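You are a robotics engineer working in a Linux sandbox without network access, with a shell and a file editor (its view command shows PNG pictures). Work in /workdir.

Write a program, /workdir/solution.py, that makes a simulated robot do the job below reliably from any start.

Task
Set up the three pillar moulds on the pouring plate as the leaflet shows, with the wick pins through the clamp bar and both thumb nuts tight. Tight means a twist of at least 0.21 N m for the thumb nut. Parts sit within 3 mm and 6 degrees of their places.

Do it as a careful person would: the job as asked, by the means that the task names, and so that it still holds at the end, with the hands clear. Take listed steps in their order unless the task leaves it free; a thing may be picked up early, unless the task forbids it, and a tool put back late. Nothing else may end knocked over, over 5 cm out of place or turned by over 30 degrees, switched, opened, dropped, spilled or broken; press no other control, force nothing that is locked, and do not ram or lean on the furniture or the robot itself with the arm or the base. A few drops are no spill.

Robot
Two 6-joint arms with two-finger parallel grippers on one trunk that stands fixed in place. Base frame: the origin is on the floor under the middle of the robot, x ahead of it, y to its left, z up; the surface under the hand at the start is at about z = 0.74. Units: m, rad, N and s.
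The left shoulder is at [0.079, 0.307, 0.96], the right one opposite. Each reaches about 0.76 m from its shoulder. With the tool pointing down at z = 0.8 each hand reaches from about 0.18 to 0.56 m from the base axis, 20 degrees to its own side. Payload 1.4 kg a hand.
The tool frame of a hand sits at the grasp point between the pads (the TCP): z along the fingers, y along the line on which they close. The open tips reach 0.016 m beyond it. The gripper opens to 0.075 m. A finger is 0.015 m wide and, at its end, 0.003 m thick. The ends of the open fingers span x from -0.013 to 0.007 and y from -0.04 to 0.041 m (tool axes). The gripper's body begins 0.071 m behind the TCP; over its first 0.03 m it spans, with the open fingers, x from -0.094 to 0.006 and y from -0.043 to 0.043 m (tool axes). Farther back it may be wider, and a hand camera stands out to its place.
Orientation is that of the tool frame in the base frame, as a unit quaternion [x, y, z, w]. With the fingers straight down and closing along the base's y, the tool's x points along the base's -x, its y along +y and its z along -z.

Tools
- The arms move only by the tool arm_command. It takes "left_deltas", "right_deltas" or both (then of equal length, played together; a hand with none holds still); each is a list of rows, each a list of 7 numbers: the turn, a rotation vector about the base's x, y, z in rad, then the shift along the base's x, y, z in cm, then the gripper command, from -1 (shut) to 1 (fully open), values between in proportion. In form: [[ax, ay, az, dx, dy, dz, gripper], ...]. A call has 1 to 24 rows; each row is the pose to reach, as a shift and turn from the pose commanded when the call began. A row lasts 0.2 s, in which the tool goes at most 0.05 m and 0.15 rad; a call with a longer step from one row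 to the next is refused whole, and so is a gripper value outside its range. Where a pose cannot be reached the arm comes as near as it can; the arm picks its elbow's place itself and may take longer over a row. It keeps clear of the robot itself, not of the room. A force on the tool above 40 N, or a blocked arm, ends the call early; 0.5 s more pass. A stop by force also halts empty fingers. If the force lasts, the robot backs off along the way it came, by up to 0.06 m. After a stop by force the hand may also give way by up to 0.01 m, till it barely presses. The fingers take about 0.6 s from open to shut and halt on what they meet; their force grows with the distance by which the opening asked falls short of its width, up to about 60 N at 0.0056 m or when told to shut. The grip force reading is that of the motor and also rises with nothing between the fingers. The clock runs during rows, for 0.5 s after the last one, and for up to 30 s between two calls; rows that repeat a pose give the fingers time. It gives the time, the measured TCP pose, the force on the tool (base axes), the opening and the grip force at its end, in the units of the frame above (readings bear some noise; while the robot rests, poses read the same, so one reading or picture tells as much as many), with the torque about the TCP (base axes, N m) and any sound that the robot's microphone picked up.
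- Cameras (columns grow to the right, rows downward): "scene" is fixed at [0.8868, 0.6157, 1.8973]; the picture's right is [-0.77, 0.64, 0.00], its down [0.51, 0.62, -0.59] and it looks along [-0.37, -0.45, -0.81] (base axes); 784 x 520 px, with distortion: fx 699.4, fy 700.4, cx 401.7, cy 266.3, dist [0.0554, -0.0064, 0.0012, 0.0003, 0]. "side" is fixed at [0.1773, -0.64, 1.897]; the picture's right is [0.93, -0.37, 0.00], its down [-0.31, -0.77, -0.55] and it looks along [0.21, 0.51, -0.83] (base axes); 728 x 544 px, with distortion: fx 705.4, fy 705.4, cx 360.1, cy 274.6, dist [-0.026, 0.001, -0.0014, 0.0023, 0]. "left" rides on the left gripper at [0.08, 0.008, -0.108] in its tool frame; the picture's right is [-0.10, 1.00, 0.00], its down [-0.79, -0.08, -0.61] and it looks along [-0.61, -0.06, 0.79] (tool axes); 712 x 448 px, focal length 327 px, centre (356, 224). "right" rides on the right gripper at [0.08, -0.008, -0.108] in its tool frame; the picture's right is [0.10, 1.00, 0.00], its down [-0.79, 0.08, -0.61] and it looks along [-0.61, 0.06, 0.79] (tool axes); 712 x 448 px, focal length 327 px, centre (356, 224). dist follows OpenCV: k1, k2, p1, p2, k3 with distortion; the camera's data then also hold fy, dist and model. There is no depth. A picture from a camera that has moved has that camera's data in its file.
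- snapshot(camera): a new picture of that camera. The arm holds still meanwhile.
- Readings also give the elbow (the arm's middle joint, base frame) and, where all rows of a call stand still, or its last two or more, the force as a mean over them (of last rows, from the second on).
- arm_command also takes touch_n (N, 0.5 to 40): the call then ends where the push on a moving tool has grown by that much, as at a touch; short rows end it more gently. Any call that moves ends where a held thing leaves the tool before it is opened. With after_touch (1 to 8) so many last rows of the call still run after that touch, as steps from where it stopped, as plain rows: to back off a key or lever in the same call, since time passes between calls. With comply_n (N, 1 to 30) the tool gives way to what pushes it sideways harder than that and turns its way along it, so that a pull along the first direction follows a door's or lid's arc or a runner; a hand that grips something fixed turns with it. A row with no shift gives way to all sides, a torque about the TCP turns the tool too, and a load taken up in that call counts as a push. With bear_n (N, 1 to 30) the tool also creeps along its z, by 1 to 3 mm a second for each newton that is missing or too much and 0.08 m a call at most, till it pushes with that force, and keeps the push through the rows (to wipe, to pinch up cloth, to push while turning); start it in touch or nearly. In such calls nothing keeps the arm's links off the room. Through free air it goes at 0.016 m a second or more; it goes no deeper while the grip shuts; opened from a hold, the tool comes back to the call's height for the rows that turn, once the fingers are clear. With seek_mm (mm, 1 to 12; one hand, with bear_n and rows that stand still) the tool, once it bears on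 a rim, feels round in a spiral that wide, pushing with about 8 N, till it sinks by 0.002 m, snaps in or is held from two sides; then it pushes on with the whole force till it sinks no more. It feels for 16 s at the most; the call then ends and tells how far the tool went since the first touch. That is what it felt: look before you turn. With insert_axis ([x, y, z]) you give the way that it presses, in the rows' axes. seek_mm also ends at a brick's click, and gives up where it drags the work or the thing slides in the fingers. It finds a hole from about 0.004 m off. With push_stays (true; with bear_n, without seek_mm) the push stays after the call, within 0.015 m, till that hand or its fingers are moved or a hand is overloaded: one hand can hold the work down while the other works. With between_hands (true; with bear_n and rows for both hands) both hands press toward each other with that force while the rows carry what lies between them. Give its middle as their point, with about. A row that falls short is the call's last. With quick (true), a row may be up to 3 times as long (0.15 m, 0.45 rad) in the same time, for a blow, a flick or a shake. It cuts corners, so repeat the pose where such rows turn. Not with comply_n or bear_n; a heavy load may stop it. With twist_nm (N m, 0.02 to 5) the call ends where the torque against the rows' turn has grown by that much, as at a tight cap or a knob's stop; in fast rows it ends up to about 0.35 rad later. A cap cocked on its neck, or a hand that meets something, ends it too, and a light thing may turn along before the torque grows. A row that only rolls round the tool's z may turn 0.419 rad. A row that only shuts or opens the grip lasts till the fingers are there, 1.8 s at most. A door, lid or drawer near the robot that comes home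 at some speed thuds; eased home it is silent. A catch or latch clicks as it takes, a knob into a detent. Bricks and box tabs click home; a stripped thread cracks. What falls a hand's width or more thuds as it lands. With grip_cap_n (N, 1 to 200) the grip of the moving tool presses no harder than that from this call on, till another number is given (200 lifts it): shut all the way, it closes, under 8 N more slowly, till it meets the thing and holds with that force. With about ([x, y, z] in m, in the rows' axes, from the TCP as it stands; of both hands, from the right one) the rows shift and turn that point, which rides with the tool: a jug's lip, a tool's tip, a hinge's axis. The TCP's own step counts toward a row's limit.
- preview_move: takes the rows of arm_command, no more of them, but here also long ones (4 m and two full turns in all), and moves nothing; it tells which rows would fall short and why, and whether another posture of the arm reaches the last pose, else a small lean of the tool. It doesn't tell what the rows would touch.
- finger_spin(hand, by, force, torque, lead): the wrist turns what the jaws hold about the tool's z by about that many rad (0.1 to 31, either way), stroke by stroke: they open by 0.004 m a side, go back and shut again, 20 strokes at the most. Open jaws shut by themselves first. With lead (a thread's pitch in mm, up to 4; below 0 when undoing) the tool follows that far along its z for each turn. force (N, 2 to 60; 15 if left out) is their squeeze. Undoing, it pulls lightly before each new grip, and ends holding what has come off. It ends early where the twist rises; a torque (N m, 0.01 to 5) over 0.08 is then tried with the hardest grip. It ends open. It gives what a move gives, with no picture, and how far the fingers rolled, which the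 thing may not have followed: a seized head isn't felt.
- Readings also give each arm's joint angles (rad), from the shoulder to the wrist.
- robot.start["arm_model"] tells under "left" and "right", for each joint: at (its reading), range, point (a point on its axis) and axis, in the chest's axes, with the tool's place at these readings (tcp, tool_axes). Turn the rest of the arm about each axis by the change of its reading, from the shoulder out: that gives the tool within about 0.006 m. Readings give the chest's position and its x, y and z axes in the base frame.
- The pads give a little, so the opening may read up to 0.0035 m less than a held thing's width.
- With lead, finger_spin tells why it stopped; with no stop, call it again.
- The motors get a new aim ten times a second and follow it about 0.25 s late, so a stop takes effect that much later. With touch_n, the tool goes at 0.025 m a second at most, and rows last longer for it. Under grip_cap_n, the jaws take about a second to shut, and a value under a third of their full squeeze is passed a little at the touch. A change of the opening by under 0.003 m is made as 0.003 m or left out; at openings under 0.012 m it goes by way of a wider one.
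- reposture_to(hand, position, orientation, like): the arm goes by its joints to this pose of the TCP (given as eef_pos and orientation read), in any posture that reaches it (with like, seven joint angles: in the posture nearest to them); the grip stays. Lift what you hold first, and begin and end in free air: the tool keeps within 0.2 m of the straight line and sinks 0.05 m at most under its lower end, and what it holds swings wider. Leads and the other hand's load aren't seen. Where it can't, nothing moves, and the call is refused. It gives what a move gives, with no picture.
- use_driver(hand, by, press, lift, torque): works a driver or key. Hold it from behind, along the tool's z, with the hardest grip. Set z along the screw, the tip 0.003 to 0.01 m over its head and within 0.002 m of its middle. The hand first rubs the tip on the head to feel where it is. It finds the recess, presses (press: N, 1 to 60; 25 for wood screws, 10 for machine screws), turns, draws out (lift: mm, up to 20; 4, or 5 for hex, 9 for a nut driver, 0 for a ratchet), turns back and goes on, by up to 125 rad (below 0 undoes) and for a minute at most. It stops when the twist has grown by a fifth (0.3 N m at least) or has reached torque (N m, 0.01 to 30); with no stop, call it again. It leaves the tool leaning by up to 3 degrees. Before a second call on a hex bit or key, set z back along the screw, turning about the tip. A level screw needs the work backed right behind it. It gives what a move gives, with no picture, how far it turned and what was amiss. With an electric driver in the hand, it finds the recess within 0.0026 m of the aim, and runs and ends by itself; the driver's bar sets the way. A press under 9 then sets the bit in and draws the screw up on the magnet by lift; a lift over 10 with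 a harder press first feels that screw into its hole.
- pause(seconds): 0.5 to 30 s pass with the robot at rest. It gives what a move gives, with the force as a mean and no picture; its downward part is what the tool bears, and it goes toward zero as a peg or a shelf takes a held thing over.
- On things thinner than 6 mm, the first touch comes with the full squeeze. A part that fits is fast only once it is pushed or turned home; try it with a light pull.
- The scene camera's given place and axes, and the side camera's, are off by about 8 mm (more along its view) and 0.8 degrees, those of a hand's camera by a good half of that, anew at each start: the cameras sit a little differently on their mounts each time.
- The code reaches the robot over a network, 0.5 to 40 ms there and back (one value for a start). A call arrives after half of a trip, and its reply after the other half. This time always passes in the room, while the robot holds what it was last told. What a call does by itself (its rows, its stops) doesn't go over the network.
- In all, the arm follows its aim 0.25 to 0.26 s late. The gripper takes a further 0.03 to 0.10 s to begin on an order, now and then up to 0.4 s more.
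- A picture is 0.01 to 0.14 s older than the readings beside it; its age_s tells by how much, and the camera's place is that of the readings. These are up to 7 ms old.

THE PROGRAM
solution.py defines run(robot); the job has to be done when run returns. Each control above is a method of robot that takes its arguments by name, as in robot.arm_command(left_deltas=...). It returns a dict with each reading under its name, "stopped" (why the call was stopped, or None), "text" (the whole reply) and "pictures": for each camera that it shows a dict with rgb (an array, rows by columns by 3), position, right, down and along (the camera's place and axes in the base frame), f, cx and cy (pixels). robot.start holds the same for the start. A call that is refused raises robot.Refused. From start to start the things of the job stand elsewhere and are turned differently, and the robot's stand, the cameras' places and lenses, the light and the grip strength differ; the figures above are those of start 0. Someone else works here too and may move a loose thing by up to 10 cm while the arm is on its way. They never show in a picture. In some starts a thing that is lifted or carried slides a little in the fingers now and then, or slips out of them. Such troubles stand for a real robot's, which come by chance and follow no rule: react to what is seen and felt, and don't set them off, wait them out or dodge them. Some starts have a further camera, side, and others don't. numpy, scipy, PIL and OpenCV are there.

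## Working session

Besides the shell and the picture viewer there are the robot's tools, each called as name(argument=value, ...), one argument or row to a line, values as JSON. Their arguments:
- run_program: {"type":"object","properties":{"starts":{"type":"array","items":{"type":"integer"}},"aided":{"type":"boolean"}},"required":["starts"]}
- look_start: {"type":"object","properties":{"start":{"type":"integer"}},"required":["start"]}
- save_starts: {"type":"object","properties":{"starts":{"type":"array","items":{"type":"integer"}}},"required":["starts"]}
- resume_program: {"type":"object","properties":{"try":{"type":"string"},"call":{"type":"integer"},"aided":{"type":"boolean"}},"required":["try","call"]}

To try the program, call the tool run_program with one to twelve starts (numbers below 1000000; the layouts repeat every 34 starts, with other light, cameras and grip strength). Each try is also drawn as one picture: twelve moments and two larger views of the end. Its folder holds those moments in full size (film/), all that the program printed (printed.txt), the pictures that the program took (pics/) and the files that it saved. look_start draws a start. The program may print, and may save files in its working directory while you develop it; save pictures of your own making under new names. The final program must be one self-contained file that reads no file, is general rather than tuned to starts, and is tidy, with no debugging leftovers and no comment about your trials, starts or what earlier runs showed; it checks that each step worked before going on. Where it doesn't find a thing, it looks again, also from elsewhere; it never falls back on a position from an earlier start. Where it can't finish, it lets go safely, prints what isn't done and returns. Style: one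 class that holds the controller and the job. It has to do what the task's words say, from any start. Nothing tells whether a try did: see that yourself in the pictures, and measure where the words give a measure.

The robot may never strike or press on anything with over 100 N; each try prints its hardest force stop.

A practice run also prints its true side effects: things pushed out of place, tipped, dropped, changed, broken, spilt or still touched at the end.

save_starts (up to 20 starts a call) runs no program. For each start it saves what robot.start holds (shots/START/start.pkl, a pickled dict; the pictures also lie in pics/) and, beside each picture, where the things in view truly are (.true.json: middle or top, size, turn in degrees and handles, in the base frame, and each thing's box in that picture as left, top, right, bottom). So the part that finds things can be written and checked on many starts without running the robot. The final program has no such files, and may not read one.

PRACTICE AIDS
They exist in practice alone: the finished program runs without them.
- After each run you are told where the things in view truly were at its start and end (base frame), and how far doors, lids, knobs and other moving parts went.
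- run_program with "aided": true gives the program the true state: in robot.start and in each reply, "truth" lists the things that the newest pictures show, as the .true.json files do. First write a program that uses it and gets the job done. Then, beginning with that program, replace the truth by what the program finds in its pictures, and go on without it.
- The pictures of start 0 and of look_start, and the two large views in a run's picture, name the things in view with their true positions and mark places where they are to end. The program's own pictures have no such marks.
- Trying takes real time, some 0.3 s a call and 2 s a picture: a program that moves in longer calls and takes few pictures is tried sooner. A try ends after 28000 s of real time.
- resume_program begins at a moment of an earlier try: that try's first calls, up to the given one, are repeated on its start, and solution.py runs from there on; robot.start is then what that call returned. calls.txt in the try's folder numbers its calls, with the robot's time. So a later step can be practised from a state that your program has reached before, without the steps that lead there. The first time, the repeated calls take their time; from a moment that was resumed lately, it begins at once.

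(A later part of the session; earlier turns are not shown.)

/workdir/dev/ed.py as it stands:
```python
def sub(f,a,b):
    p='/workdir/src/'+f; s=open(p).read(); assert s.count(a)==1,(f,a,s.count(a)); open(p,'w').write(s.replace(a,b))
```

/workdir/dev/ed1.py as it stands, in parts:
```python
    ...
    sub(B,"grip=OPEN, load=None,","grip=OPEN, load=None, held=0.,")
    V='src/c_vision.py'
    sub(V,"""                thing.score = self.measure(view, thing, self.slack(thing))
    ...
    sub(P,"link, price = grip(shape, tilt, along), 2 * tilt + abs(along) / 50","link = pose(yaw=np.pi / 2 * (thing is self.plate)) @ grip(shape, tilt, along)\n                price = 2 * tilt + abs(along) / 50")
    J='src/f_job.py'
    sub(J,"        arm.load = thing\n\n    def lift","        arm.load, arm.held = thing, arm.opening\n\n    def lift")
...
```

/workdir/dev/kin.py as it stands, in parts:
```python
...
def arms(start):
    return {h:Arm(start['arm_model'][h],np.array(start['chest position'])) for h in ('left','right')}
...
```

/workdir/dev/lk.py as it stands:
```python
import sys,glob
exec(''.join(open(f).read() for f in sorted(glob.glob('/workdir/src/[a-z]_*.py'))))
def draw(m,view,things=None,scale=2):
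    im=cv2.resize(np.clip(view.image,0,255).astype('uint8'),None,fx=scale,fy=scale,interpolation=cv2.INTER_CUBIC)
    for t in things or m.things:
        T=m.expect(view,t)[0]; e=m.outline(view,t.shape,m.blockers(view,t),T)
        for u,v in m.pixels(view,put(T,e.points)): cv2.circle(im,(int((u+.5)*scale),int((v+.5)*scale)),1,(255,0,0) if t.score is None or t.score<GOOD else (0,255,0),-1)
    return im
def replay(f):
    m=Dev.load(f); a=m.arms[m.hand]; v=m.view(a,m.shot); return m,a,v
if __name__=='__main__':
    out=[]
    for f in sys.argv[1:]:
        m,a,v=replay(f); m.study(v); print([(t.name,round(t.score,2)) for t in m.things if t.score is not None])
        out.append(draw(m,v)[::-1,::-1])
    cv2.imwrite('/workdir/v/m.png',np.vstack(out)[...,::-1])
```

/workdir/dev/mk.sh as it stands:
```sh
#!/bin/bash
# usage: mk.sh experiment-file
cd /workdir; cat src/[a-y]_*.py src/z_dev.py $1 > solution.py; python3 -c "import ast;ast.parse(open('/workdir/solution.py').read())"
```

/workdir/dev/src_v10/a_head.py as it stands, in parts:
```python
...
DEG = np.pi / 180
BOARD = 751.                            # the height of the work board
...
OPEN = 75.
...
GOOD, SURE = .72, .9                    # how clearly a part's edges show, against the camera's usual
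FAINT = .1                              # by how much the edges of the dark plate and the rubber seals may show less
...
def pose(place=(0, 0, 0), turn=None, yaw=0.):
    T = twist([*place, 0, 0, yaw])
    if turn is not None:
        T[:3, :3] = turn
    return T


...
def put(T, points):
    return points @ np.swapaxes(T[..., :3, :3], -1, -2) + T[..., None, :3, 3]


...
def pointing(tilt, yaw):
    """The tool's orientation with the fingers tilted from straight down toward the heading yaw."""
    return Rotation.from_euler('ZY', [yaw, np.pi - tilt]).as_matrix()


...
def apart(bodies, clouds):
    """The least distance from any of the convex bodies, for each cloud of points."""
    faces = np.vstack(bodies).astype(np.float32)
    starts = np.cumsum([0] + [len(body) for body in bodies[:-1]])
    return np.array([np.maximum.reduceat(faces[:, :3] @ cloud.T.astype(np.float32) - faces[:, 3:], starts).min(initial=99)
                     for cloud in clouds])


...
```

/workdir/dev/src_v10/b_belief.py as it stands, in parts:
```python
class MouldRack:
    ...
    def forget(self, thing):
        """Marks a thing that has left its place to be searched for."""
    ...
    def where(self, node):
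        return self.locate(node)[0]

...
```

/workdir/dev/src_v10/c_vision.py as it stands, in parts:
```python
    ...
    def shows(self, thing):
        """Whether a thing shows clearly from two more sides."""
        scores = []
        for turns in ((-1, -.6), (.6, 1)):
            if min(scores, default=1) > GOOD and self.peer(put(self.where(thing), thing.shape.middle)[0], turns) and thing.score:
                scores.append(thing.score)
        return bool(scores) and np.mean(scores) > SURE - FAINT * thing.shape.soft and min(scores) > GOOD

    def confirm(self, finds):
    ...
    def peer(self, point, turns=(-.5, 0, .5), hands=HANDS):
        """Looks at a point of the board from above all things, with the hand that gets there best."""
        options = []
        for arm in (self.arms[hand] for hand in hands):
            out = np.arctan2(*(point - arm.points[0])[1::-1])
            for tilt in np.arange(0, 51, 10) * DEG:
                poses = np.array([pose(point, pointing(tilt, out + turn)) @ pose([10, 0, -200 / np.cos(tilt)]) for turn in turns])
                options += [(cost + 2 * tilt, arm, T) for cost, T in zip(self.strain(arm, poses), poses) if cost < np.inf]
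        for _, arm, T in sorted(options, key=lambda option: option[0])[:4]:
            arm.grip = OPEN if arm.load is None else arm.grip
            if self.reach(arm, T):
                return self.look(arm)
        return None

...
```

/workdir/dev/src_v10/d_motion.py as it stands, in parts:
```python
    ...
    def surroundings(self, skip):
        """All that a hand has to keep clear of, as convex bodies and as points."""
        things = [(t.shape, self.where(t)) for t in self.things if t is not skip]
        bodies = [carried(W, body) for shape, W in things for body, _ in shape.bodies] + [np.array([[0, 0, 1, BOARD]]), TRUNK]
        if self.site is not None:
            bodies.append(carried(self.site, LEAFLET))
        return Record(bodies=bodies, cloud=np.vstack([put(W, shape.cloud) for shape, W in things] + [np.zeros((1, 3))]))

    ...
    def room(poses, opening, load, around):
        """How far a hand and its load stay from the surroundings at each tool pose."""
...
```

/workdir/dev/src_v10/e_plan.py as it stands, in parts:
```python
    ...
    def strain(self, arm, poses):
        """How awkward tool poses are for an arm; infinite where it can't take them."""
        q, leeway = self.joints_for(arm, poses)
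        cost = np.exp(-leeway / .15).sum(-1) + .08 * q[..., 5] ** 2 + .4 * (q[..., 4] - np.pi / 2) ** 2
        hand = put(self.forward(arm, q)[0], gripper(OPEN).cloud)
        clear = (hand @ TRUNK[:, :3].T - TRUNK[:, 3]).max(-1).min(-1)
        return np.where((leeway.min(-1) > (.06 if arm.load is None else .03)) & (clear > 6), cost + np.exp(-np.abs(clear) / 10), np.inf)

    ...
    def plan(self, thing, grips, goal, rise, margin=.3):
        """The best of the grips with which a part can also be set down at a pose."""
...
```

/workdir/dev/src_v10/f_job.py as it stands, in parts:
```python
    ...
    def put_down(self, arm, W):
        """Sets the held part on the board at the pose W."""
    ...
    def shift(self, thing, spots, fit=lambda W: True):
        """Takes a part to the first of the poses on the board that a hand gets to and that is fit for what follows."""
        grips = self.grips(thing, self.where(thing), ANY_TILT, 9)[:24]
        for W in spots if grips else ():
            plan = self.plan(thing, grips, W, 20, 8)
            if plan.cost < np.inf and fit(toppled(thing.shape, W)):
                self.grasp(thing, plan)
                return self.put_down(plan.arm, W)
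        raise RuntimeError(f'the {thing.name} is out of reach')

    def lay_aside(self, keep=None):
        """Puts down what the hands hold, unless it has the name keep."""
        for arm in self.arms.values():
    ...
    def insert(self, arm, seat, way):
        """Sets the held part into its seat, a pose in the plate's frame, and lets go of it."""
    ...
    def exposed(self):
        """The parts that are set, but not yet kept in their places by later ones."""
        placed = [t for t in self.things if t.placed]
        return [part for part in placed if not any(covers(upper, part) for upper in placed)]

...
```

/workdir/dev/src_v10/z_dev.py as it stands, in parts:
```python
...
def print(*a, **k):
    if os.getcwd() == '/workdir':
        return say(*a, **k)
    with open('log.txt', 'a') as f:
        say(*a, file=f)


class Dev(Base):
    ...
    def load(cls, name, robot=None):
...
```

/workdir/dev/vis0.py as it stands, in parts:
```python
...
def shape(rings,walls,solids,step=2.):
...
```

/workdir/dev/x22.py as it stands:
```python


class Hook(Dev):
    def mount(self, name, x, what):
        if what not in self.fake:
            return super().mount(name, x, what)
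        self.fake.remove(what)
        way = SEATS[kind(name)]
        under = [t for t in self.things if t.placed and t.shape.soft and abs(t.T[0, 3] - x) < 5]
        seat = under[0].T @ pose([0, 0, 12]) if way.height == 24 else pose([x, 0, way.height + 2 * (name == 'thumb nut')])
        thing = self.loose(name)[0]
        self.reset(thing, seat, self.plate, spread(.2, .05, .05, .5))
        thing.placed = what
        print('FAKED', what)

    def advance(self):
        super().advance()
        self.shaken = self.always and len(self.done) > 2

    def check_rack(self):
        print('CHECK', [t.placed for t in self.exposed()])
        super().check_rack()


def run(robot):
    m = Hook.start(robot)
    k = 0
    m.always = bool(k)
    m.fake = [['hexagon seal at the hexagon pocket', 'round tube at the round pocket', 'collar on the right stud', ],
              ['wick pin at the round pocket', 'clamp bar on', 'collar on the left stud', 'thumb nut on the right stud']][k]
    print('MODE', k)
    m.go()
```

```bash
cd /workdir/dev && python3 - <<'E'
from ed import sub
sub('c_vision.py','''        """Whether a thing shows clearly from two more sides."""
''','''        """Whether a thing shows clearly from two more sides, and is not sunk into the board or into another thing."""
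''')
sub('c_vision.py','''        return bool(scores) and np.mean(scores) > SURE - FAINT * thing.shape.soft and min(scores) > GOOD
''','''        room = apart(self.surroundings(thing).bodies, [put(self.where(thing), thing.shape.cloud)])[0]
        return bool(scores) and np.mean(scores) > SURE - FAINT * thing.shape.soft and min(scores) > GOOD and room > -12
''')
sub('f_job.py','''                return self.put_down(plan.arm, W)
        raise RuntimeError(f'the {thing.name} is out of reach')
''','''                return self.put_down(plan.arm, W)
        if self.mishaps > 2:
            self.forget(thing)
        raise RuntimeError(f'the {thing.name} is out of reach')
''')
E
cd /workdir; OMP_NUM_THREADS=1 timeout 500 python3 dev/fake.py 1 7 2>&1 | tail -4 | cut -c1-200; dev/mk.sh dev/x22.py
```

```text
1 [558. 180.] pull 60 calls 342 t 674.8 cpu 29 ppL0 rsL0 hsL0 ssL20 wpL0 wpL10 wpL30 htL10 stL30 rtL40 cbL0 ccL20 ccL30 tnL40 tnR30 ~L10/150 ~L30/120 ~L10/150 ~L30/120 ~L10/150
7 [458.  67.] pull 0 calls 337 t 710.5 cpu 26 rsL0 hsL0 ssL10 wpL0 wpL10 wpL20 htL20 stR30 rtR30 cbL10 ccL30 ccR10 tnL50 tnR20 ~L0/150 ~R10/150 ~L0/150 ~R10/150 ~L0/150
```

run_program(
  starts=[164,130],
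  aided=true,
)

```text
start 164: the program ran to its end; ended at 1463 s after 789 calls; force stops 0; side effects: none; picture: runs/072_start164/film.png
truly, at the start (base frame, m): pouring plate middle [0.508, 0.08, 0.822], turned -90.0 degrees; hexagon seal middle [0.448, 0.31, 0.761], turned -90.0 degrees; wick pin middle [0.548, 0.4, 0.805], turned -90.0 degrees; hexagon mould tube middle [0.348, -0.15, 0.793], turned -90.0 degrees; round seal middle [0.348, 0.31, 0.761], turned -90.0 degrees; wick pin middle [0.448, 0.4, 0.805], turned -90.0 degrees; round mould tube middle [0.548, -0.15, 0.793], turned -90.0 degrees; square seal middle [0.548, 0.31, 0.761], turned -90.0 degrees; wick pin middle [0.348, 0.4, 0.805], turned -90.0 degrees; square mould tube middle [0.448, -0.15, 0.793], turned -90.0 degrees; clamp bar middle [0.358, 0.08, 0.757], turned -90.0 degrees; nylon collar middle [0.348, -0.24, 0.755], turned -90.0 degrees; nylon collar middle [0.413, -0.24, 0.755], turned -90.0 degrees; thumb nut middle [0.483, -0.24, 0.758], turned -90.0 degrees; thumb nut middle [0.553, -0.24, 0.758], turned -90.0 degrees; lavender pane middle [0.603, 0.57, 0.807], turned -90.0 degrees
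truly, at the end (base frame, m): pouring plate middle [0.508, 0.08, 0.822], turned -90.0 degrees; hexagon seal middle [0.508, 0.158, 0.773], turned -91.0 degrees; wick pin middle [0.508, 0.001, 0.829], turned -129.0 degrees; hexagon mould tube middle [0.508, 0.158, 0.817], turned 29.0 degrees; round seal middle [0.507, 0.08, 0.773], turned -113.0 degrees; wick pin middle [0.507, 0.081, 0.829], turned -139.0 degrees; round mould tube middle [0.507, 0.08, 0.817], turned -90.0 degrees; square seal middle [0.507, 0.002, 0.773], turned -90.0 degrees; wick pin middle [0.508, 0.158, 0.829], turned -152.0 degrees; square mould tube middle [0.507, 0.002, 0.817], turned -91.0 degrees; clamp bar middle [0.507, 0.08, 0.869], turned -90.0 degrees; nylon collar middle [0.508, 0.211, 0.875], turned -47.0 degrees; nylon collar middle [0.413, -0.24, 0.755], turned -90.0 degrees; thumb nut middle [0.508, 0.21, 0.887], turned -35.0 degrees; thumb nut middle [0.508, -0.05, 0.887], turned 126.0 degrees; lavender pane middle [0.603, 0.57, 0.807], turned -90.0 degrees
TROUBLE 67 a part that was set does not show
TROUBLE 290 a part that was set does not show
TROUBLE 479 a part that was set does not show

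start 130: the program ran to its end; ended at 1640 s after 864 calls; force stops 0; side effects: none; picture: runs/072_start130/film.png
truly, at the start (base frame, m): pouring plate middle [0.508, 0.08, 0.822], turned -90.0 degrees; hexagon seal middle [0.448, 0.31, 0.761], turned -90.0 degrees; wick pin middle [0.548, 0.4, 0.805], turned -90.0 degrees; hexagon mould tube middle [0.348, -0.15, 0.793], turned -90.0 degrees; round seal middle [0.348, 0.31, 0.761], turned -90.0 degrees; wick pin middle [0.448, 0.4, 0.805], turned -90.0 degrees; round mould tube middle [0.548, -0.15, 0.793], turned -90.0 degrees; square seal middle [0.548, 0.31, 0.761], turned -90.0 degrees; wick pin middle [0.348, 0.4, 0.805], turned -90.0 degrees; square mould tube middle [0.448, -0.15, 0.793], turned -90.0 degrees; clamp bar middle [0.358, 0.08, 0.757], turned -90.0 degrees; nylon collar middle [0.348, -0.24, 0.755], turned -90.0 degrees; nylon collar middle [0.413, -0.24, 0.755], turned -90.0 degrees; thumb nut middle [0.483, -0.24, 0.758], turned -90.0 degrees; thumb nut middle [0.553, -0.24, 0.758], turned -90.0 degrees; lavender pane middle [0.603, 0.57, 0.807], turned -90.0 degrees
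truly, at the end (base frame, m): pouring plate middle [0.509, 0.081, 0.822], turned -91.0 degrees; hexagon seal middle [0.51, 0.158, 0.773], turned -151.0 degrees; wick pin middle [0.507, 0.003, 0.829], turned -131.0 degrees; hexagon mould tube middle [0.51, 0.159, 0.817], turned -151.0 degrees; round seal middle [0.509, 0.081, 0.773], turned -111.0 degrees; wick pin middle [0.509, 0.081, 0.829], turned -136.0 degrees; round mould tube middle [0.509, 0.08, 0.817], turned -43.0 degrees; square seal middle [0.508, 0.003, 0.773], turned -91.0 degrees; wick pin middle [0.51, 0.159, 0.828], turned -166.0 degrees; square mould tube middle [0.507, 0.003, 0.817], turned -91.0 degrees; clamp bar middle [0.509, 0.081, 0.869], turned -90.0 degrees; nylon collar middle [0.51, 0.211, 0.875], turned -42.0 degrees; nylon collar middle [0.413, -0.24, 0.755], turned -90.0 degrees; thumb nut middle [0.507, -0.049, 0.887], turned 156.0 degrees; thumb nut middle [0.51, 0.211, 0.887], turned -80.0 degrees; lavender pane middle [0.603, 0.57, 0.807], turned -90.0 degrees
TROUBLE 42 the round seal is not where it was
TROUBLE 82 a part that was set does not show
TROUBLE 311 a part that was set does not show
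TROUBLE 473 a part that was set does not show
TROUBLE 534 a part that was set does not show
```

```bash
cd /workdir && for s in 164 130; do echo == $s; sed -n '/FAKED collar/,$p' runs/072_start$s/log.txt | cut -c1-190 | head -48; done
```

```text
== 164
FAKED collar on the right stud
CHECKPOINT stage 14 call 442 t=822.2 cpu=147 clock=03:18:23
STEP 14 thumb nut on the left stud
 grasp thumb nut 2.4 left 50
  look 444 left t=828.4 [ 0.2  0.7 -0.4] [ 0.1 -0.   0.1] tnu0.91 tnu0.95 0.2 
  look 446 left t=830.1 [ 0.2  0.4 -0.3] [0.1 0.1 0.1] tnu0.94 tnu0.91 0.2 
  settle True 5 [[0.6, 0.3, 1.2]] sag [ 0. -3.  7. -1. -0. -0.] fr [3. 5. 3. 4. 3. 2.]
  jaws 28.3 40.1
  look 456 left t=849.1 [-0.   0.1 -0.6] [-0.  -0.1  0.2] cba1.10 tnu0.96 cco0.90 htu0.93 rtu0.88 0.3  slid [-1.3 -0.   0.8] [-0.  -0.5  0.1]
  look 458 left t=850.8 [-0.4 -0.7 -0.3] [-0. -0. -0.] ppl1.08 cba1.09 tnu0.97 cco0.87 htu1.05 rtu1.01 0.3  slid [-0.3 -0.   0.4] [-0.  -0.1  0.1]
  look 463 left t=855.8 [ 1.  -0.4  1.6] [ 0.  -0.5 -0.1] cba1.15 tnu0.92 cco0.97 htu1.00 rtu0.96 0.4  slid [-0.1  0.   0.2] [ 0.   0.1 -0. ]
    off [ 1.7 -0.   2.5] [ 0.1 -0.3 -0.3] [[-1.1, 0.3, 7.8]]
    off [ 1.7 -0.   2.5] [ 0.1 -0.3 -0.3] [[-1.1, 0.3, 7.8]]
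  look 467 left t=860.1 [-0.1 -0.2 -0.4] [ 0.1  0.  -0. ] ppl0.87 cba1.06 stu1.05 tnu0.98 cco0.91 htu1.02 rtu0.89 0.4 
   cmp thumb nut [503.  205.2 895.4] [-5.  -4.8 -0.6] -15.4 -47.0 tilt 0 rel [-130.    -0.9  145. ]
    off [0.8 0.2 2.5] [-0.   0.3 -0. ] []
CHECKPOINT stage 15 call 467 t=860.1 cpu=150 clock=03:19:36
STEP 15 thumb nut on the right stud
 grasp thumb nut 1.3 right 20
  look 470 right t=871.1 [ 0.3 -0.7  0.1] [ 0.1 -0.  -0. ] ppl1.07 tnu1.04 0.1 
  look 472 right t=872.9 [0.5 0.5 0.6] [ 0.   0.1 -0. ] tnu0.98 0.1 
  jaws 28.5 40.5
  look 479 right t=883.5 [-0.1 -0.8 -0.5] [ 0.  -0.  -0.3] ppl1.12 cba1.02 stu1.08 tnu0.97 htu0.97 cco0.24 rtu1.04 0.5  slid [-0.3  0.  -0.1] [-0. -0.  0.]
 TROUBLE 479 883.5 RuntimeError('a part that was set does not show')
CHECK ['thumb nut on the left stud', 'collar on the right stud']
  look 481 right t=888.6 [ 0.1 -0.  -0.6] [ 0.1 -0.1 -0.2] ppl0.96 cba1.03 stu1.11 tnu1.02 0.3  slid [-0.1  0.  -0.1] [-0.  -0.3  0. ]
  look 487 right t=896.1 [-0.1 -0.1 -0.1] [ 0.   0.  -0.1] ppl1.04 cba1.00 stu1.04 tnu0.98 rtu1.02 0.4 
   cmp thumb nut [ 496.3 -134.3  758.5] [-8.7 -5.3  0.5] 14.6 -80.0 tilt 0 rel [209.   -1.8   7. ]
  look 491 left t=907.1 [-0.2  0.7 -0.1] [-0.  -0.2  0.1] ppl1.12 cba1.09 tnu1.02 cco0.91 0.2 
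  look 495 right t=917.9 [-0.1 -0.5 -0.1] [-0.1  0.  -0.1] ppl1.13 cba0.97 0.2 
  look 497 right t=921.0 [ 2.  -1.8 -0. ] [ 0.1 -0.  -0. ] ppl1.09 cba1.02 0.2 
  look 499 right t=925.6 [-0.   1.7 -0.5] [-0.2  0.2  0.2] ppl1.11 cba1.03 0.2 
STEP 15 thumb nut on the right stud
 grasp thumb nut 1.3 right 20
  look 501 right t=930.1 [-0.1  0.  -0.2] [ 0.  -0.  -0.1] ppl1.03 cba1.00 stu1.03 tnu0.99 rtu1.04 0.3 
  look 503 right t=932.1 [-0.5  0.9  0.2] [ 0.  -0.1 -0. ] ppl0.96 cba1.03 stu1.12 tnu1.01 0.3 
  jaws 28.5 40.2
  look 508 right t=940.8 [ 0.2 -0.5 -0.2] [-0.1  0.1 -0.1] ppl1.12 cba1.01 stu1.08 tnu0.99 htu0.94 cco0.21 rtu0.99 0.5  slid [0.1 0.  0.2] [-0.  -0.3  0. ]
  look 510 right t=942.3 [ 0.1 -0.4  0.1] [-0.1  0.1 -0. ] ppl1.12 cba1.03 stu1.07 tnu1.03 tnu0.92 htu0.97 cco0.25 rtu1.03 0.5  slid [-0. -0.  0.] [ 0.  0. -0.]
  settle True 6 [[-0.5, -0.4, 0.1], [-0.5, -0.4, 0.1]] sag [  2.  -0. -10.   0.   3.   1.] fr [2. 5. 4. 4. 4. 3.]
  look 519 right t=950.5 [-0.   0.6  1.7] [-0.1 -0.3  0.1] ppl1.12 cba1.03 stu1.09 tnu1.01 tnu0.91 htu0.99 cco0.36 rtu1.02 0.7  slid [ 0.  0. -0.] [-0.   0.1  0. ]
    off [0.1 0.3 2.5] [-0.  -0.3 -0. ] [[-3.2, -2.1, 5.0]]
    off [0.1 0.3 2.5] [-0.  -0.3 -0. ] [[-3.2, -2.1, 5.0]]
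  look 523 right t=955.1 [ 0.2 -0.4 -0.2] [-0.1  0.1 -0.1] ppl1.11 cba0.95 stu1.05 tnu1.00 htu0.91 cco0.50 rtu0.96 0.5 
   cmp thumb nut [500.7 -54.4 895.5] [-7.3 -4.4 -0.5] 29.7 -65.0 tilt 0 rel [130.    0.6 145. ]
    off [0.2 0.3 2.4] [-0.1  0.  -0. ] []
CHECKPOINT stage 16 call 523 t=955.1 cpu=159 clock=03:21:56
STEP 16 left nut run down
== 130
FAKED collar on the right stud
CHECKPOINT stage 14 call 462 t=886.4 cpu=175 clock=03:21:12
STEP 14 thumb nut on the left stud
 grasp thumb nut 2.4 left 50
  look 464 left t=892.6 [-0.2  0.9 -1. ] [0.1 0.2 0.1] tnu0.96 tnu0.96 0.2 
  look 466 left t=894.5 [-0.6  0.4 -1.3] [0.  0.2 0.1] tnu0.94 tnu0.96 0.2 
  jaws 28.5 40.7
  look 473 left t=911.4 [-0.2  0.8 -0.3] [-0.   0.   0.1] ppl1.00 cba1.03 htu1.09 stu1.04 cco0.47 tnu0.95 cco0.94 rtu1.04 0.4  slid [ 0.1 -0.   0.2] [-0.   0.6  0. ]
 TROUBLE 473 911.4 RuntimeError('a part that was set does not show')
CHECK ['collar on the right stud', 'collar on the left stud']
  look 475 left t=916.4 [ 0.3 -0.1 -0.4] [-0.1  0.   0.1] ppl1.02 htu1.08 tnu0.99 0.3  slid [-0.   0.   0.1] [ 0.   0.1 -0. ]
  look 481 left t=924.0 [-0.1 -0.8 -0. ] [ 0.   0.1 -0. ] ppl1.07 cba1.10 htu1.03 tnu0.96 rtu1.08 0.3 
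   cmp thumb nut [534.9 256.7 758.5] [-28.1 -17.3   0.5] -15.7 -50.0 tilt 0 rel [-194.6   52.9    7. ]
  look 485 right t=935.9 [-0.3 -0.5  0. ] [ 0.  -0.  -0.2] ppl1.09 cba0.98 0.2 
  look 487 right t=939.0 [ 0.4 -0.4  0.3] [ 0.2  0.  -0.1] ppl1.03 cba0.94 0.2 
  look 489 right t=943.6 [-0.2  0.3  0. ] [-0.1  0.1  0. ] ppl1.06 cba0.99 0.2 
  look 493 left t=955.4 [-0.1  0.8  0.2] [ 0.1 -0.1  0.2] ppl1.13 cba1.04 cco1.04 0.2 
STEP 14 thumb nut on the left stud
 grasp thumb nut 2.7 right 50
  look 496 right t=965.9 [ 0.8 -1.2  0.7] [-0.2  0.1 -0.1] ppl1.10 cba0.97 tnu0.93 cco0.23 0.2 
  look 498 right t=967.7 [ 0.3 -1.   0.4] [-0.2 -0.  -0. ] tnu0.92 0.1 
  jaws 28.8 40.2
  look 506 right t=984.8 [-2.5 -2.2 -2.3] [-0.2  0.   0.1] ppl0.95 cba1.01 tnu0.96 tnu0.94 cco1.01 0.3  slid [-0.6 -0.   0. ] [ 0.   0.2 -0.1]
  look 508 right t=986.1 [-0.7 -0.7 -0.6] [-0.1  0.1  0.1] ppl0.99 cba1.02 tnu0.96 tnu0.95 cco0.98 0.3  slid [-0.2 -0.   0.1] [-0.  -0.3  0. ]
  settle True 7 [[-0.4, -1.0, 0.1], [-0.4, -1.0, 0.1]] sag [  2. -10.  -6.  -1.   5.   2.] fr [1. 5. 3. 4. 2. 3.]
  look 518 right t=995.0 [1.1 0.1 1.8] [ 0.1 -0.3 -0.1] ppl1.00 cba1.07 tnu0.98 tnu0.89 cco0.92 0.4  slid [-0. -0.  0.] [ 0.  0. -0.]
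    off [0.3 0.3 2.2] [-0.1  0.2 -0. ] [[-1.6, -1.0, 4.7]]
    off [0.3 0.3 2.2] [-0.1  0.2 -0. ] [[-1.6, -1.0, 4.7]]
  look 522 right t=999.5 [ 1.8 -1.4 -2.3] [-0.2  0.   0. ] cba1.10 tnu0.91 tnu0.94 cco0.91 0.4 
   cmp thumb nut [479.2 193.  895.3] [-28.8 -17.   -0.7] 44.4 -49.0 tilt 0 rel [-130.    -1.3  145. ]
    off [0.1 0.4 2. ] [-0.2 -0.   0. ] []
CHECKPOINT stage 15 call 522 t=999.5 cpu=183 clock=03:24:16
STEP 15 thumb nut on the right stud
 grasp thumb nut 1.7 left 30
  look 526 left t=1014.5 [0.2 1.3 0. ] [0. 0. 0.] ppl1.01 cba1.07 tnu0.88 htu1.05 tnu1.03 0.5 
  look 528 left t=1016.6 [0.  0.4 0. ] [-0.1  0.   0.1] ppl0.92 htu1.05 tnu1.00 0.2 
  jaws 28.5 39.1
  look 534 left t=1032.2 [-1.3 -0.3 -0.9] [ 0.1  0.2 -0.2] ppl1.14 cba1.05 cco0.36 tnu1.04 0.3  slid [-0.3 -0.   0. ] [-0.  -0.4  0. ]
 TROUBLE 534 1032.2 RuntimeError('a part that was set does not show')
CHECK ['thumb nut on the left stud', 'collar on the right stud']
  look 537 left t=1037.6 [-1.4 -0.6 -0.2] [ 0.1  0.1 -0.1] ppl0.93 cba1.10 stu1.00 tnu1.07 0.3  slid [-0.   0.   0.1] [-0.   0.1  0. ]
  look 543 left t=1045.6 [-0.4  0.  -0.3] [ 0.1  0.3 -0.1] ppl0.95 cba1.07 stu1.01 cco0.55 tnu0.97 0.3 
   cmp thumb nut [ 439.7 -133.4  758.5] [-32.3 -16.4   0.5] -46.3 -80.0 tilt 0 rel [197.4 -33.9   7. ]
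  look 545 left t=1051.0 [ 0.1  0.1 -0.1] [ 0.1 -0.1 -0.1] ppl1.12 cba1.03 0.2 
  look 547 left t=1054.0 [0.1 0.2 0.3] [ 0.2  0.  -0.1] ppl1.09 cba0.99 0.1 
  look 549 left t=1058.7 [ 0.1  0.3 -0. ] [ 0.  -0.1  0. ] ppl1.08 cba1.04 tnu0.98 0.1 
  look 553 right t=1069.2 [-0.5 -1.3 -1.1] [ 0.2 -0.2 -0.2] ppl1.15 cba1.04 0.2 
  look 555 right t=1072.2 [ 0.4 -0.5  0.3] [ 0.1  0.  -0.2] ppl1.10 cba1.02 0.1 
```

```bash
cd /workdir && sed -n 1,214p src/c_vision.py
```

```text
    # ---- Seeing ----

    def view(self, arm, picture):
        """Prepares a hand camera's picture. The small error of the arm's model is partly new in each."""
        keep = .7 * np.exp(-np.linalg.norm(gap(arm.seen_at, arm.reading) * [1, 1, 1, 200, 200, 200]) / 50)
        block = arm.tool.block
        arm.tool.T = twist(keep * gap(np.eye(4), arm.tool.T))
        self.P[block] *= keep
        self.P[:, block] *= keep
        self.P[block, block] += (1 - keep ** 2) * spread(.5, .5, .12, .12)
        arm.seen_at = arm.reading
        image = cv2.GaussianBlur(picture['rgb'].astype(np.float32), (0, 0), .5)
        gx, gy = (cv2.Sobel(image, cv2.CV_32F, dx, 1 - dx) / 8 for dx in (1, 0))
        xx, xy, yy = (gx * gx).sum(2), (gx * gy).sum(2), (gy * gy).sum(2)
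        grain = cv2.GaussianBlur(np.dstack([xx - yy, 2 * xy]) / (xx + yy + 8 ** 2)[..., None], (0, 0), 1.8)
        return Record(arm=arm, image=image, grain=grain, f=picture['f'], centre=np.array([picture['cx'], picture['cy']]) - .5,
                      hand=gripper(round(arm.opening) + (arm.load is not None)))

    @staticmethod
    def pixels(view, points):
        return view.f * points[..., :2] / np.maximum(points[..., 2:], 1) + view.centre

    @staticmethod
    def inside(view, uv, margin=3):
        return ((uv > margin) & (uv < np.array(view.image.shape[1::-1]) - 1 - margin)).all(-1)

    def blockers(self, view, thing=None):
        """What may hide a thing: shapes with their poses in the camera's frame."""
        back = inv(self.where(view.arm.camera))
        other = self.other(view.arm)
        return [(t.shape, back @ self.where(t)) for t in self.things if t is not thing] + [
            (view.hand, inv(view.arm.camera.T)), (gripper(round(other.opening)), back @ self.where(other.tool))]

    def outline(self, view, shape, blockers, T):
        """The visible edge samples of a shape at pose T in the camera's frame, and which share of it they are."""
        eye, edges = inv(T)[:3, 3], [shape.edges]
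        for radius, z0, z1, x in shape.rods:
            out = eye[:2] - [x, 0]
            if np.linalg.norm(out) > 1.05 * radius:
                for angle in np.arctan2(out[1], out[0]) + np.array([-1, 1]) * np.arccos(radius / np.linalg.norm(out)):
                    foot = [x + radius * np.cos(angle), radius * np.sin(angle)]
                    edges.append(line([*foot, z0], [*foot, z1], 3.))
        edges = np.vstack(edges)
        if shape is not view.hand:
            edges = edges[~hidden(shape, edges[:, :3], eye)]
        points = put(T, edges[:, :3])
        shown = (points[:, 2] > 20) & self.inside(view, self.pixels(view, points))
        rays = points / np.linalg.norm(points, axis=1)[:, None]
        for other, U in blockers:
            middle = put(U, other.middle)[0]
            near = shown & (np.linalg.norm(np.cross(rays, middle), axis=1) < other.radius + 3)
            if near.any():
                shown[near] = ~hidden(other, put(inv(U), points[near]), inv(U)[:3, 3])
        edges, points = edges[shown], points[shown]
        along = 10 * (self.pixels(view, points + .1 * edges[:, 3:6] @ T[:3, :3].T) - self.pixels(view, points))
        scale = np.linalg.norm(along, axis=1) + 1e-9
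        nx, ny = along[:, ::-1].T * [[-1], [1]] / scale
        return Record(points=edges[:, :3], normals=np.c_[nx, ny], grain=np.c_[nx * nx - ny * ny, 2 * nx * ny],
                      weights=np.minimum(scale * edges[:, 6] / 3, 1), share=shown.mean() if len(shown) else 0)

    def slopes(self, view, edge, T):
        """How each sample moves across its edge in the picture as the shape moves in its own axes."""
        points = put(T, edge.points)
        across = view.f / points[:, 2:] * np.c_[edge.normals, -(edge.normals * points[:, :2]).sum(1) / points[:, 2]]
        across = across @ T[:3, :3]
        return self.pixels(view, points), np.c_[across, np.cross(edge.points, across)]

    @staticmethod
    def ridges(view, uv, normals, reach):
        """Colour steps along each sample's normal: their distances and how clear they are."""
        offsets = np.arange(-reach - 1, reach + 1.1, .5)
        grid = uv[:, None] + offsets[:, None] * normals[:, None]
        lines = [cv2.remap(view.image, (grid + k * normals[:, None, ::-1] * [1, -1]).astype(np.float32), None,
                           cv2.INTER_CUBIC, borderMode=cv2.BORDER_REPLICATE) for k in (-1, 0, 1)]
        profile = sum(lines) / 3
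        slope = np.linalg.norm(profile[:, 2:] - profile[:, :-2], axis=2)
        a, b, c = slope[:, :-2], slope[:, 1:-1], slope[:, 2:]
        askew = np.linalg.norm(lines[2] - lines[0], axis=2)[:, 2:-2] / 2
        clear = np.where((b > a) & (b >= c) & (b > 3), b ** 2 / (b ** 2 + 7 ** 2 + 6 * askew ** 2), 0)
        best = np.argsort(-clear, 1)[:, :5]
        places = offsets[2:-2] + .25 * (a - c) / np.minimum(a - 2 * b + c, -1e-6)
        return np.take_along_axis(places, best, 1), np.take_along_axis(clear, best, 1)

    def fit(self, view, trace, T, S, x):
        """Draws an outline onto the picture's edges, from T moved by x on, with S as the prior covariance of x."""
        result = Record(score=0., x=x, size=0., share=0.)
        for widths in ((2.5, 2.5, 2, 1.6, 1.3), (1.2, 1, .8, .7, .7, .7)):
            U = T @ twist(x)
            edge = trace(U)
            if edge.weights.sum() < 6:
                return result
            start = self.pixels(view, put(U, edge.points))
            places, clear = self.ridges(view, start, edge.normals, int(3 * widths[0]))
            for width in widths:
                uv, J = self.slopes(view, edge, T @ twist(x))
                off = places - ((uv - start) * edge.normals).sum(1)[:, None]
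                match = clear * np.exp(-.5 * (off / width) ** 2)
                total = match.sum(1)
                weights = edge.weights * total / (total + .3)
                H = J.T @ (J * weights[:, None]) / (1.3 * width) ** 2
                pull = J.T @ (edge.weights * (match * off).sum(1) / (total + .3)) / (1.3 * width) ** 2 + H @ x
                x = S @ np.linalg.solve(np.eye(6) + H @ S, pull)
        parallel = (edge.normals @ edge.normals.T) ** 16 @ edge.weights     # so that no one straight edge makes the score
        score = np.average(total / (total + .3), weights=edge.weights / (parallel + 3) ** .75)
        return Record(score=score, x=x, H=H, pull=pull, size=edge.weights.sum(), share=edge.share)

    def rate(self, view, edge, poses):
        """How well the grain of the picture runs along an outline at each of many poses."""
        some = slice(None, None, 1 + len(edge.points) // 90)
        grain = cv2.remap(view.grain, self.pixels(view, put(poses, edge.points[some])).astype(np.float32), None, cv2.INTER_LINEAR)
        return grain.reshape(len(poses), -1) @ (edge.grain[some] * edge.weights[some, None]).ravel() / edge.weights[some].sum()

    def doubt(self, view, edge, T, S):
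        """By how many pixels an outline may be off."""
        J = self.slopes(view, edge, T)[1]
        return np.sqrt(np.einsum('ij,jk,ik->i', J, S, J).mean()) if edge.weights.sum() > 6 else 0

    def hunt(self, view, trace, T, S):
        """The best fit of an outline whose pose is T give or take S; trace gives the outline for a pose."""
        edge = trace(T)
        starts, doubt = [np.zeros(6)], self.doubt(view, edge, T, S)
        if doubt > 2.2:
            J = self.slopes(view, edge, T)[1]
            values, vectors = np.linalg.eigh(S)
            root = vectors * np.sqrt(np.maximum(values, 0))
            X = 1.3 * self.dice.standard_normal((int(min(300 * doubt, 8000)), 6)) @ root.T
            for jitter in (.3, .15, .07):
                elite = X[np.argsort(-self.rate(view, edge, T @ twist(X)))[:40]]
                X = np.vstack([elite, np.repeat(elite, 25, 0) + jitter * self.dice.standard_normal((1000, 6)) @ root.T])
            for x in X[np.argsort(-self.rate(view, edge, T @ twist(X)))[:300]]:
                if len(starts) < 4 and all(np.std(J @ (x - s)) > 2 for s in starts):
                    starts.append(x)
        return max((self.fit(view, trace, T, S, x) for x in starts), key=lambda f: f.score)

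    def expect(self, view, node):
        """A node's pose in the camera's frame, how that changes with the state, and its covariance."""
        (W, J), (C, JC) = self.locate(node), self.locate(view.arm.camera)
        G = J - adjoint(inv(W) @ C) @ JC
        return inv(C) @ W, G, G @ self.P @ G.T

    def accept(self, G, found, bias, depth=0):
        """Feeds a fit to the filter, allowing for a bias, in mm, that all its edges share, and for a covariance in depth."""
        soften = inv(np.eye(6) + found.H @ (spread(bias, bias, bias / 2, bias / 2) + depth))
        self.correct(G, soften @ found.H, soften @ found.pull)

    def see_fingers(self, view):
        """Measures from the open fingers how the camera sits on its mount."""
        camera = view.arm.camera
        T = inv(camera.T)
        G = np.zeros((6, len(self.P)))
        G[:, camera.block] = -adjoint(camera.T)
        found = self.hunt(view, partial(self.outline, view, view.hand, []), T, G @ self.P @ G.T)
        if found.score > .55:
            self.accept(G, found, .5)
        return found.score > .55

    def measure(self, view, thing):
        """Fits one thing to the picture. Returns the score, or None where too little of it shows."""
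        T, G, S = self.expect(view, thing)
        trace = partial(self.outline, view, thing.shape, self.blockers(view, thing))
        share = trace(T).share
        if share < (.25 if thing.shape.radius < 100 else .025):
            return None
        slack = self.slack(thing) * (share > .2)
        found = self.hunt(view, trace, T, S + slack)
        if thing.parent is not None and not thing.placed and thing is not self.plate and found.score < view.arm.clarity:
            wide = 12 * slack + spread(0, 2 + thing.shape.middle[2] / 5 * (thing is view.arm.load), 2, 0)
            slid = self.hunt(view, trace, T, S + wide)
            found, slack = (slid, wide) if slid.score > found.score + .03 else (found, slack)
        if found.size < 15:
            return None
        if thing.name == 'thumb nut' and thing.name in self.strayed and not thing.placed and thing is not view.arm.load and share > .6:
            F = flip(thing.shape)       # a fallen nut looks much the same either way up
            A = adjoint(F)
            if self.hunt(view, trace, T @ F, A @ (S + 4 * slack) @ A.T).score > found.score + .025:
                self.reset(thing, thing.T @ F, thing.parent, A @ (self.P[thing.block, thing.block] + 4 * slack) @ A.T)
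                self.lost.append(self.where(thing)[:3, 3])
                return self.measure(view, thing)
        score = found.score / view.arm.clarity + FAINT * (thing is self.plate)
        if score > GOOD:
            view.arm.fits += 1
            view.arm.clarity += (found.score - view.arm.clarity) / min(view.arm.fits + 4, 25)
            ray = np.r_[inv(T)[:3, 3], 0, 0, 0] * GLARE * (thing is view.arm.load and thing.name == 'wick pin')
            depth = np.outer(ray, ray)
            blur = inv(found.H + 1e-6 * np.eye(6)) + spread(.3, .3, .2, .2) + depth
            if found.x @ np.linalg.solve(S + blur, found.x) > 14:
                self.P[thing.block, thing.block] += 4 * slack
            self.accept(G, found, np.linalg.norm(T[:3, 3]) / 1500, depth)
        return score

    def align(self, view, things):
        """Fits all standing things as one to find the hand's own pose, which the joints' play may put further off than usual."""
        T, G, S = self.expect(view, things[0])
        members = [(t.shape, self.blockers(view, t), inv(self.where(things[0])) @ self.where(t)) for t in things]

        def trace(U):
            edges = [self.outline(view, shape, [(s, U @ inv(T) @ B) for s, B in blockers[:-2]] + blockers[-2:], U @ link)
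                     for shape, blockers, link in members]
            return Record(points=np.vstack([put(link, e.points) for e, (_, _, link) in zip(edges, members)]), share=1.,
                          **{key: np.concatenate([vars(e)[key] for e in edges]) for key in ('normals', 'grain', 'weights')})

        block, play = view.arm.tool.block, spread(2, 2, .3, .3)
        found, edge = self.hunt(view, trace, T, S + G[:, block] @ play @ G[:, block].T), trace(T)
        doubt, shift = (self.doubt(view, edge, T, C) for C in (S, np.outer(found.x, found.x)))
        if found.score < (.64 if doubt > 3 else .8) * view.arm.clarity or found.size < 60:
            return doubt <= 3
        if shift > 1.5 * doubt:
            self.P[block, block] += play
        self.accept(G, found, .7)
        return True

    def slack(self, thing):
        """How far a thing may have shifted since the last picture: on the board, or between the fingers."""
        if thing.placed:
```

```bash
cd /workdir && ls runs/072_start164/pics | grep png | sed -n '/^5[3-6]/p' | tr '\n' ' '; ls runs/072_start164/*.pkl; sed -n 1,96p src/z_dev.py
```

```text
531_right.png 537_right.png 541_left.png 545_right.png 548_right.png 550_right.png 552_right.png 554_right.png 559_right.png 561_right.png runs/072_start164/ck_113.pkl
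runs/072_start164/ck_143.pkl
runs/072_start164/ck_165.pkl
runs/072_start164/ck_189.pkl
runs/072_start164/ck_210.pkl
runs/072_start164/ck_239.pkl
runs/072_start164/ck_276.pkl
runs/072_start164/ck_29.pkl
runs/072_start164/ck_381.pkl
runs/072_start164/ck_412.pkl
runs/072_start164/ck_442.pkl
runs/072_start164/ck_467.pkl
runs/072_start164/ck_523.pkl
runs/072_start164/ck_55.pkl
runs/072_start164/ck_595.pkl
runs/072_start164/ck_694.pkl
runs/072_start164/ck_737.pkl
runs/072_start164/ck_773.pkl
runs/072_start164/ck_788.pkl
runs/072_start164/tr_290.pkl
runs/072_start164/tr_479.pkl
runs/072_start164/tr_67.pkl


import time, pickle, os, traceback
np.set_printoptions(precision=2, suppress=True, linewidth=220)
NM = lambda n: n.replace(' mould', '').replace('pouring ', '').replace('nylon ', '')
Base = MouldRack
say = print


def print(*a, **k):
    if os.getcwd() == '/workdir':
        return say(*a, **k)
    with open('log.txt', 'a') as f:
        say(*a, file=f)


class Dev(Base):
    calls = 0

    def __init__(self, robot):
        super().__init__(robot)
        self.note(robot.start)

    def note(self, r):
        self.now = r.get('truth') or []

    def command(self, arm, aims, **k):
        self.calls += 1
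        try:
            return super().command(arm, aims, **k)
        finally:
            ex = {a: b for a, b in self.reply.items() if 'reach' in a or 'sound' in a}
            if self.reply['stopped'] or ex:
                print('   !', self.calls, self.reply['time_s'], self.reply['stopped'], ex, self.where(arm.tool)[:3, 3].round(), round(arm.opening, 1))

    def anchor(self, arm):
        self.calls += 1
        print('  ANCHOR', self.calls)
        super().anchor(arm)

    def picture(self, arm):
        r = self.robot.snapshot(camera=arm.hand)
        self.calls += 1
        self.note(r)
        if os.path.exists('/workdir/dev/dump'):
            self.dump(f'lk_{self.calls}.pkl', hand=arm.hand, shot=r['pictures'][arm.hand], truth=self.now)
        return r['pictures'][arm.hand]

    def study(self, view):
        t0, arm = time.process_time(), view.arm
        C0 = self.where(arm.camera)
        L0 = arm.load and arm.load.T
        things = list(self.things)
        aligned = super().study(view)
        d = gap(C0, self.where(arm.camera))
        slid = '' if arm.load is None else f' slid {gap(L0, arm.load.T)[:3].round(1)} {(gap(L0, arm.load.T)[3:] / DEG).round(1)}'
        print(f"  look {self.calls} {arm.hand} t={self.reply['time_s']}{'' if aligned else ' UNALIGNED'}", d[:3].round(1), (d[3:] / DEG).round(1),
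              ' '.join(f"{t.name[0]}{t.name.split()[-1][:2]}{t.score:.2f}" for t in things if t.score is not None), round(time.process_time() - t0, 1), slid)
        return aligned

    def adopt(self, view, finds):
        print('  finds', [(f.name, round(float(f.fit.score), 2), (self.where(view.arm.camera) @ f.seen)[:2, 3].round().tolist()) for f in sorted(finds, key=lambda f: -f.fit.score)], round(time.process_time()))
        super().adopt(view, finds)

    def forget(self, thing):
        print('  FORGET', thing.name, self.where(thing)[:3, 3].round(), thing.score)
        super().forget(thing)

    def compare(self, things=None):
        for t in things or self.things:
            W = self.where(t)
            c = put(W, t.shape.middle)[0]
            cands = [x for x in self.now if NM(x['name']) == t.name]
            if cands:
                x = min(cands, key=lambda x: np.linalg.norm(1000 * np.array(x['centre']) - c))
                pl = [p for p in self.now if NM(p['name']) == 'plate']
                rel = pl and put(inv(pose([*(1000 * np.array(pl[0]['centre'][:2])), BOARD], yaw=heading(self.where(self.plate)))), 1000 * np.array([x['centre']]))[0].round(1)
                print('   cmp', t.name, c.round(1), (c - 1000 * np.array(x['centre'])).round(1), round(heading(W) / DEG, 1), x.get('yaw'), 'tilt', x.get('tilt'), 'rel', rel)

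    def dump(self, name, **more):
        nodes = [t for t in self.nodes if hasattr(t, 'shape')]
        shapes = [t.shape for t in nodes]
        for t in nodes:
            t.shape = None if t.shape is self.kit[t.name] else t.shape
        d = {k: v for k, v in self.__dict__.items() if k not in ('robot', 'kit')}
        d['reply'] = {k: v for k, v in self.reply.items() if k != 'pictures'}
        pickle.dump({**d, **more}, open(name, 'wb'))
        for t, shape in zip(nodes, shapes):
            t.shape = shape

    def save(self, stage):
        self.stage = stage
        self.dump(f'ck_{self.calls}.pkl')
        print(f'CHECKPOINT stage {stage} call {self.calls} t={self.reply["time_s"]} cpu={time.process_time():.0f} clock={time.strftime("%H:%M:%S")}')

    @classmethod
```

```bash
cd /workdir/dev && python3 - <<'E'
from ed import sub
sub('c_vision.py','''        """Looks at a point of the board from above all things, with the hand that gets there best."""
        options = []
''','''        """Looks at a point of the board or the rack from above all things, with the hand that gets there best."""
        options, height = [], max(BOARD + 200 - point[2], 110)
''')
sub('c_vision.py','pose([10, 0, -200 / np.cos(tilt)])','pose([10, 0, -height / np.cos(tilt)])')
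E
cat > g21.py <<'E'
import sys; sys.path.insert(0,'/workdir/dev')
from lk import *
np.set_printoptions(precision=0,suppress=True)
# for checkpoints of several layouts and stages: would the check's views measure each exposed part?
fs=[f for d in sys.argv[1:] for f in sorted(glob.glob(f'/workdir/runs/{d}/ck_*.pkl'),key=lambda f:int(f.split('_')[-1][:-4]))]
for f in fs:
    m=Dev.load(f); out=[]
    for part in m.exposed():
        point=m.where(part)[:3,3]; res=[]
        for turns in ((-.3, 0, .3), (-1, -.6), (.6, 1)):
            options, height = [], max(BOARD + 200 - point[2], 110)
            for arm in m.arms.values():
                o = np.arctan2(*(point - arm.points[0])[1::-1])
                for tilt in np.arange(0, 51, 10) * DEG:
                    poses = np.array([pose(point, pointing(tilt, o + turn)) @ pose([10, 0, -height / np.cos(tilt)]) for turn in turns])
                    options += [(cost + 2 * tilt, arm, T, tilt) for cost, T in zip(m.strain(arm, poses), poses) if cost < np.inf]
            if not options: res.append('--'); continue
            _,arm,T,tilt=min(options,key=lambda o:o[0]); eye=(T@arm.camera.T)[:3,3]
            d=np.linalg.norm(eye-point); room=m.room([T],OPEN,None,m.surroundings(None))[0]
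            res.append(f"{arm.hand[0]}{round(tilt/DEG)}:{d:.0f}{'!' if d>=330+2*part.shape.radius else ''}{'R%d'%room if room<25 else ''}")
        out.append(part.name[:1]+part.name.split()[-1][:2]+' '+','.join(res))
    s=' | '.join(out)
    if '!' in s or '--' in s or 'R' in s: print(f[14:],m.where(m.plate)[:2,3],s)
E
cd /workdir; ls -d runs/*_start* | while read d; do n=$(ls $d/ck_*.pkl 2>/dev/null | wc -l); [ $n -ge 20 ] && echo -n "$(basename $d) "; done | tr ' ' '\n' | tail -40 | tr '\n' ' '
```

```text
049_start34 049_start39 049_start40 049_start42 049_start44 049_start48 049_start50 049_start51 049_start57 049_start62 051_start68 051_start70 051_start71 051_start72 051_start73 051_start74 051_start75 051_start76 051_start77 051_start78 051_start79 059_start126 059_start127 059_start128 059_start129 059_start130 059_start131 059_start132 059_start133 059_start134 059_start135 059_start136 059_start137 070_start162 070_start165 070_start166 070_start167 071_start163 071_start168 071_start169 
```

```bash
cd /workdir; OMP_NUM_THREADS=1 python3 dev/g21.py 049_start34 049_start39 049_start40 049_start42 049_start44 051_start68 051_start70 051_start71 051_start72 051_start73 059_start126 059_start127 059_start128 059_start129 059_start130 059_start131 059_start132 059_start133 059_start134 059_start135 059_start136 059_start137 > dev/o3.txt 2>&1; wc -l dev/o3.txt; awk -F'/' '!s[$1]++ || NR%9==0' dev/o3.txt | cut -c1-230 | head -50
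```

```text
0 dev/o3.txt
```

```bash
cd /workdir; sed "s/if '!' in s or '--' in s or 'R' in s: print/if s: print/" dev/g21.py > dev/g21b.py; OMP_NUM_THREADS=1 python3 dev/g21b.py 059_start130 059_start137 | cut -c1-200 | awk 'NR%2==0'; dev/mk.sh dev/x22.py
```

```text
059_start130/ck_79.pkl [478.  62.] rse l10:323,l20:332,l20:332 | hse l10:323,l10:323,l10:323
059_start130/ck_129.pkl [478.  63.] rse l10:323,l20:332,l20:332 | wpi l10:311,l10:311,l10:311 | sse r20:326,r20:326,r20:326
059_start130/ck_169.pkl [478.  62.] wpi l10:312,l20:320,l20:320 | wpi l10:312,l10:312,l10:312 | wpi r20:314,r20:314,r20:314
059_start130/ck_223.pkl [479.  63.] wpi l10:311,l20:320,l20:320 | stu r20:314,r20:314,r20:314 | htu l10:312,l10:312,l10:312
059_start130/ck_285.pkl [479.  63.] cba l20:254,l20:254,l20:254
059_start130/ck_338.pkl [478.  63.] cco l10:249,l10:249,l10:249 | cco r20:248,r20:248,r20:248
059_start130/ck_390.pkl [479.  63.] tnu l20:254,l20:254,l20:254 | tnu r20:248,r20:248,r20:248
059_start130/ck_596.pkl [479.  63.] tnu l20:254,l20:254,l20:254 | tnu r20:247,r20:247,r20:247
059_start130/ck_632.pkl [481.  63.] tnu l20:254,l20:254,l20:254 | tnu r20:248,r20:248,r20:248
059_start137/ck_69.pkl [507. 180.] rse l10:308,l10:308,l10:308
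059_start137/ck_114.pkl [507. 180.] hse l10:308,l10:308,l10:308 | rse l10:308,l10:308,l10:308 | sse l10:308,l20:317,l20:317
059_start137/ck_163.pkl [507. 180.] wpi l10:297,l10:297,l10:297 | wpi l10:297,l10:297,l10:297 | sse l10:308,l20:317,l20:317
059_start137/ck_213.pkl [506. 180.] htu l10:297,l10:297,l10:297 | wpi l10:297,l10:297,l10:297 | wpi l10:297,l20:305,l20:305
059_start137/ck_270.pkl [507. 180.] htu l10:297,l10:297,l10:297 | rtu l10:297,l10:297,l10:297 | stu l10:297,l20:305,l20:305
059_start137/ck_322.pkl [507. 180.] cco l10:233,l10:233,l10:233
059_start137/ck_367.pkl [507. 180.] cco l20:238,l20:238,l20:238 | tnu l20:238,l20:238,l20:238
059_start137/ck_474.pkl [508. 180.] tnu l20:238,l30:247,l30:247 | tnu l20:238,l20:238,l20:238
059_start137/ck_598.pkl [507. 180.] tnu l20:238,l30:247,l30:247 | tnu l20:238,l20:238,l20:238
059_start137/ck_617.pkl [507. 180.] tnu l20:238,l30:247,l30:247 | tnu l20:238,l20:238,l20:238
```

```bash
cd /workdir; sed -i 's/^    k = 0$/    k = int(np.asarray(robot.start["pictures"]["left"]["rgb"]).sum()) % 3 == 0/' dev/x22.py; tail -9 dev/x22.py; dev/mk.sh dev/x22.py
```

```text
def run(robot):
    m = Hook.start(robot)
    k = int(np.asarray(robot.start["pictures"]["left"]["rgb"]).sum()) % 3 == 0
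    m.always = bool(k)
    m.fake = [['hexagon seal at the hexagon pocket', 'round tube at the round pocket', 'collar on the right stud', ],
              ['wick pin at the round pocket', 'clamp bar on', 'collar on the left stud', 'thumb nut on the right stud']][k]
    print('MODE', k)
    m.go()
```

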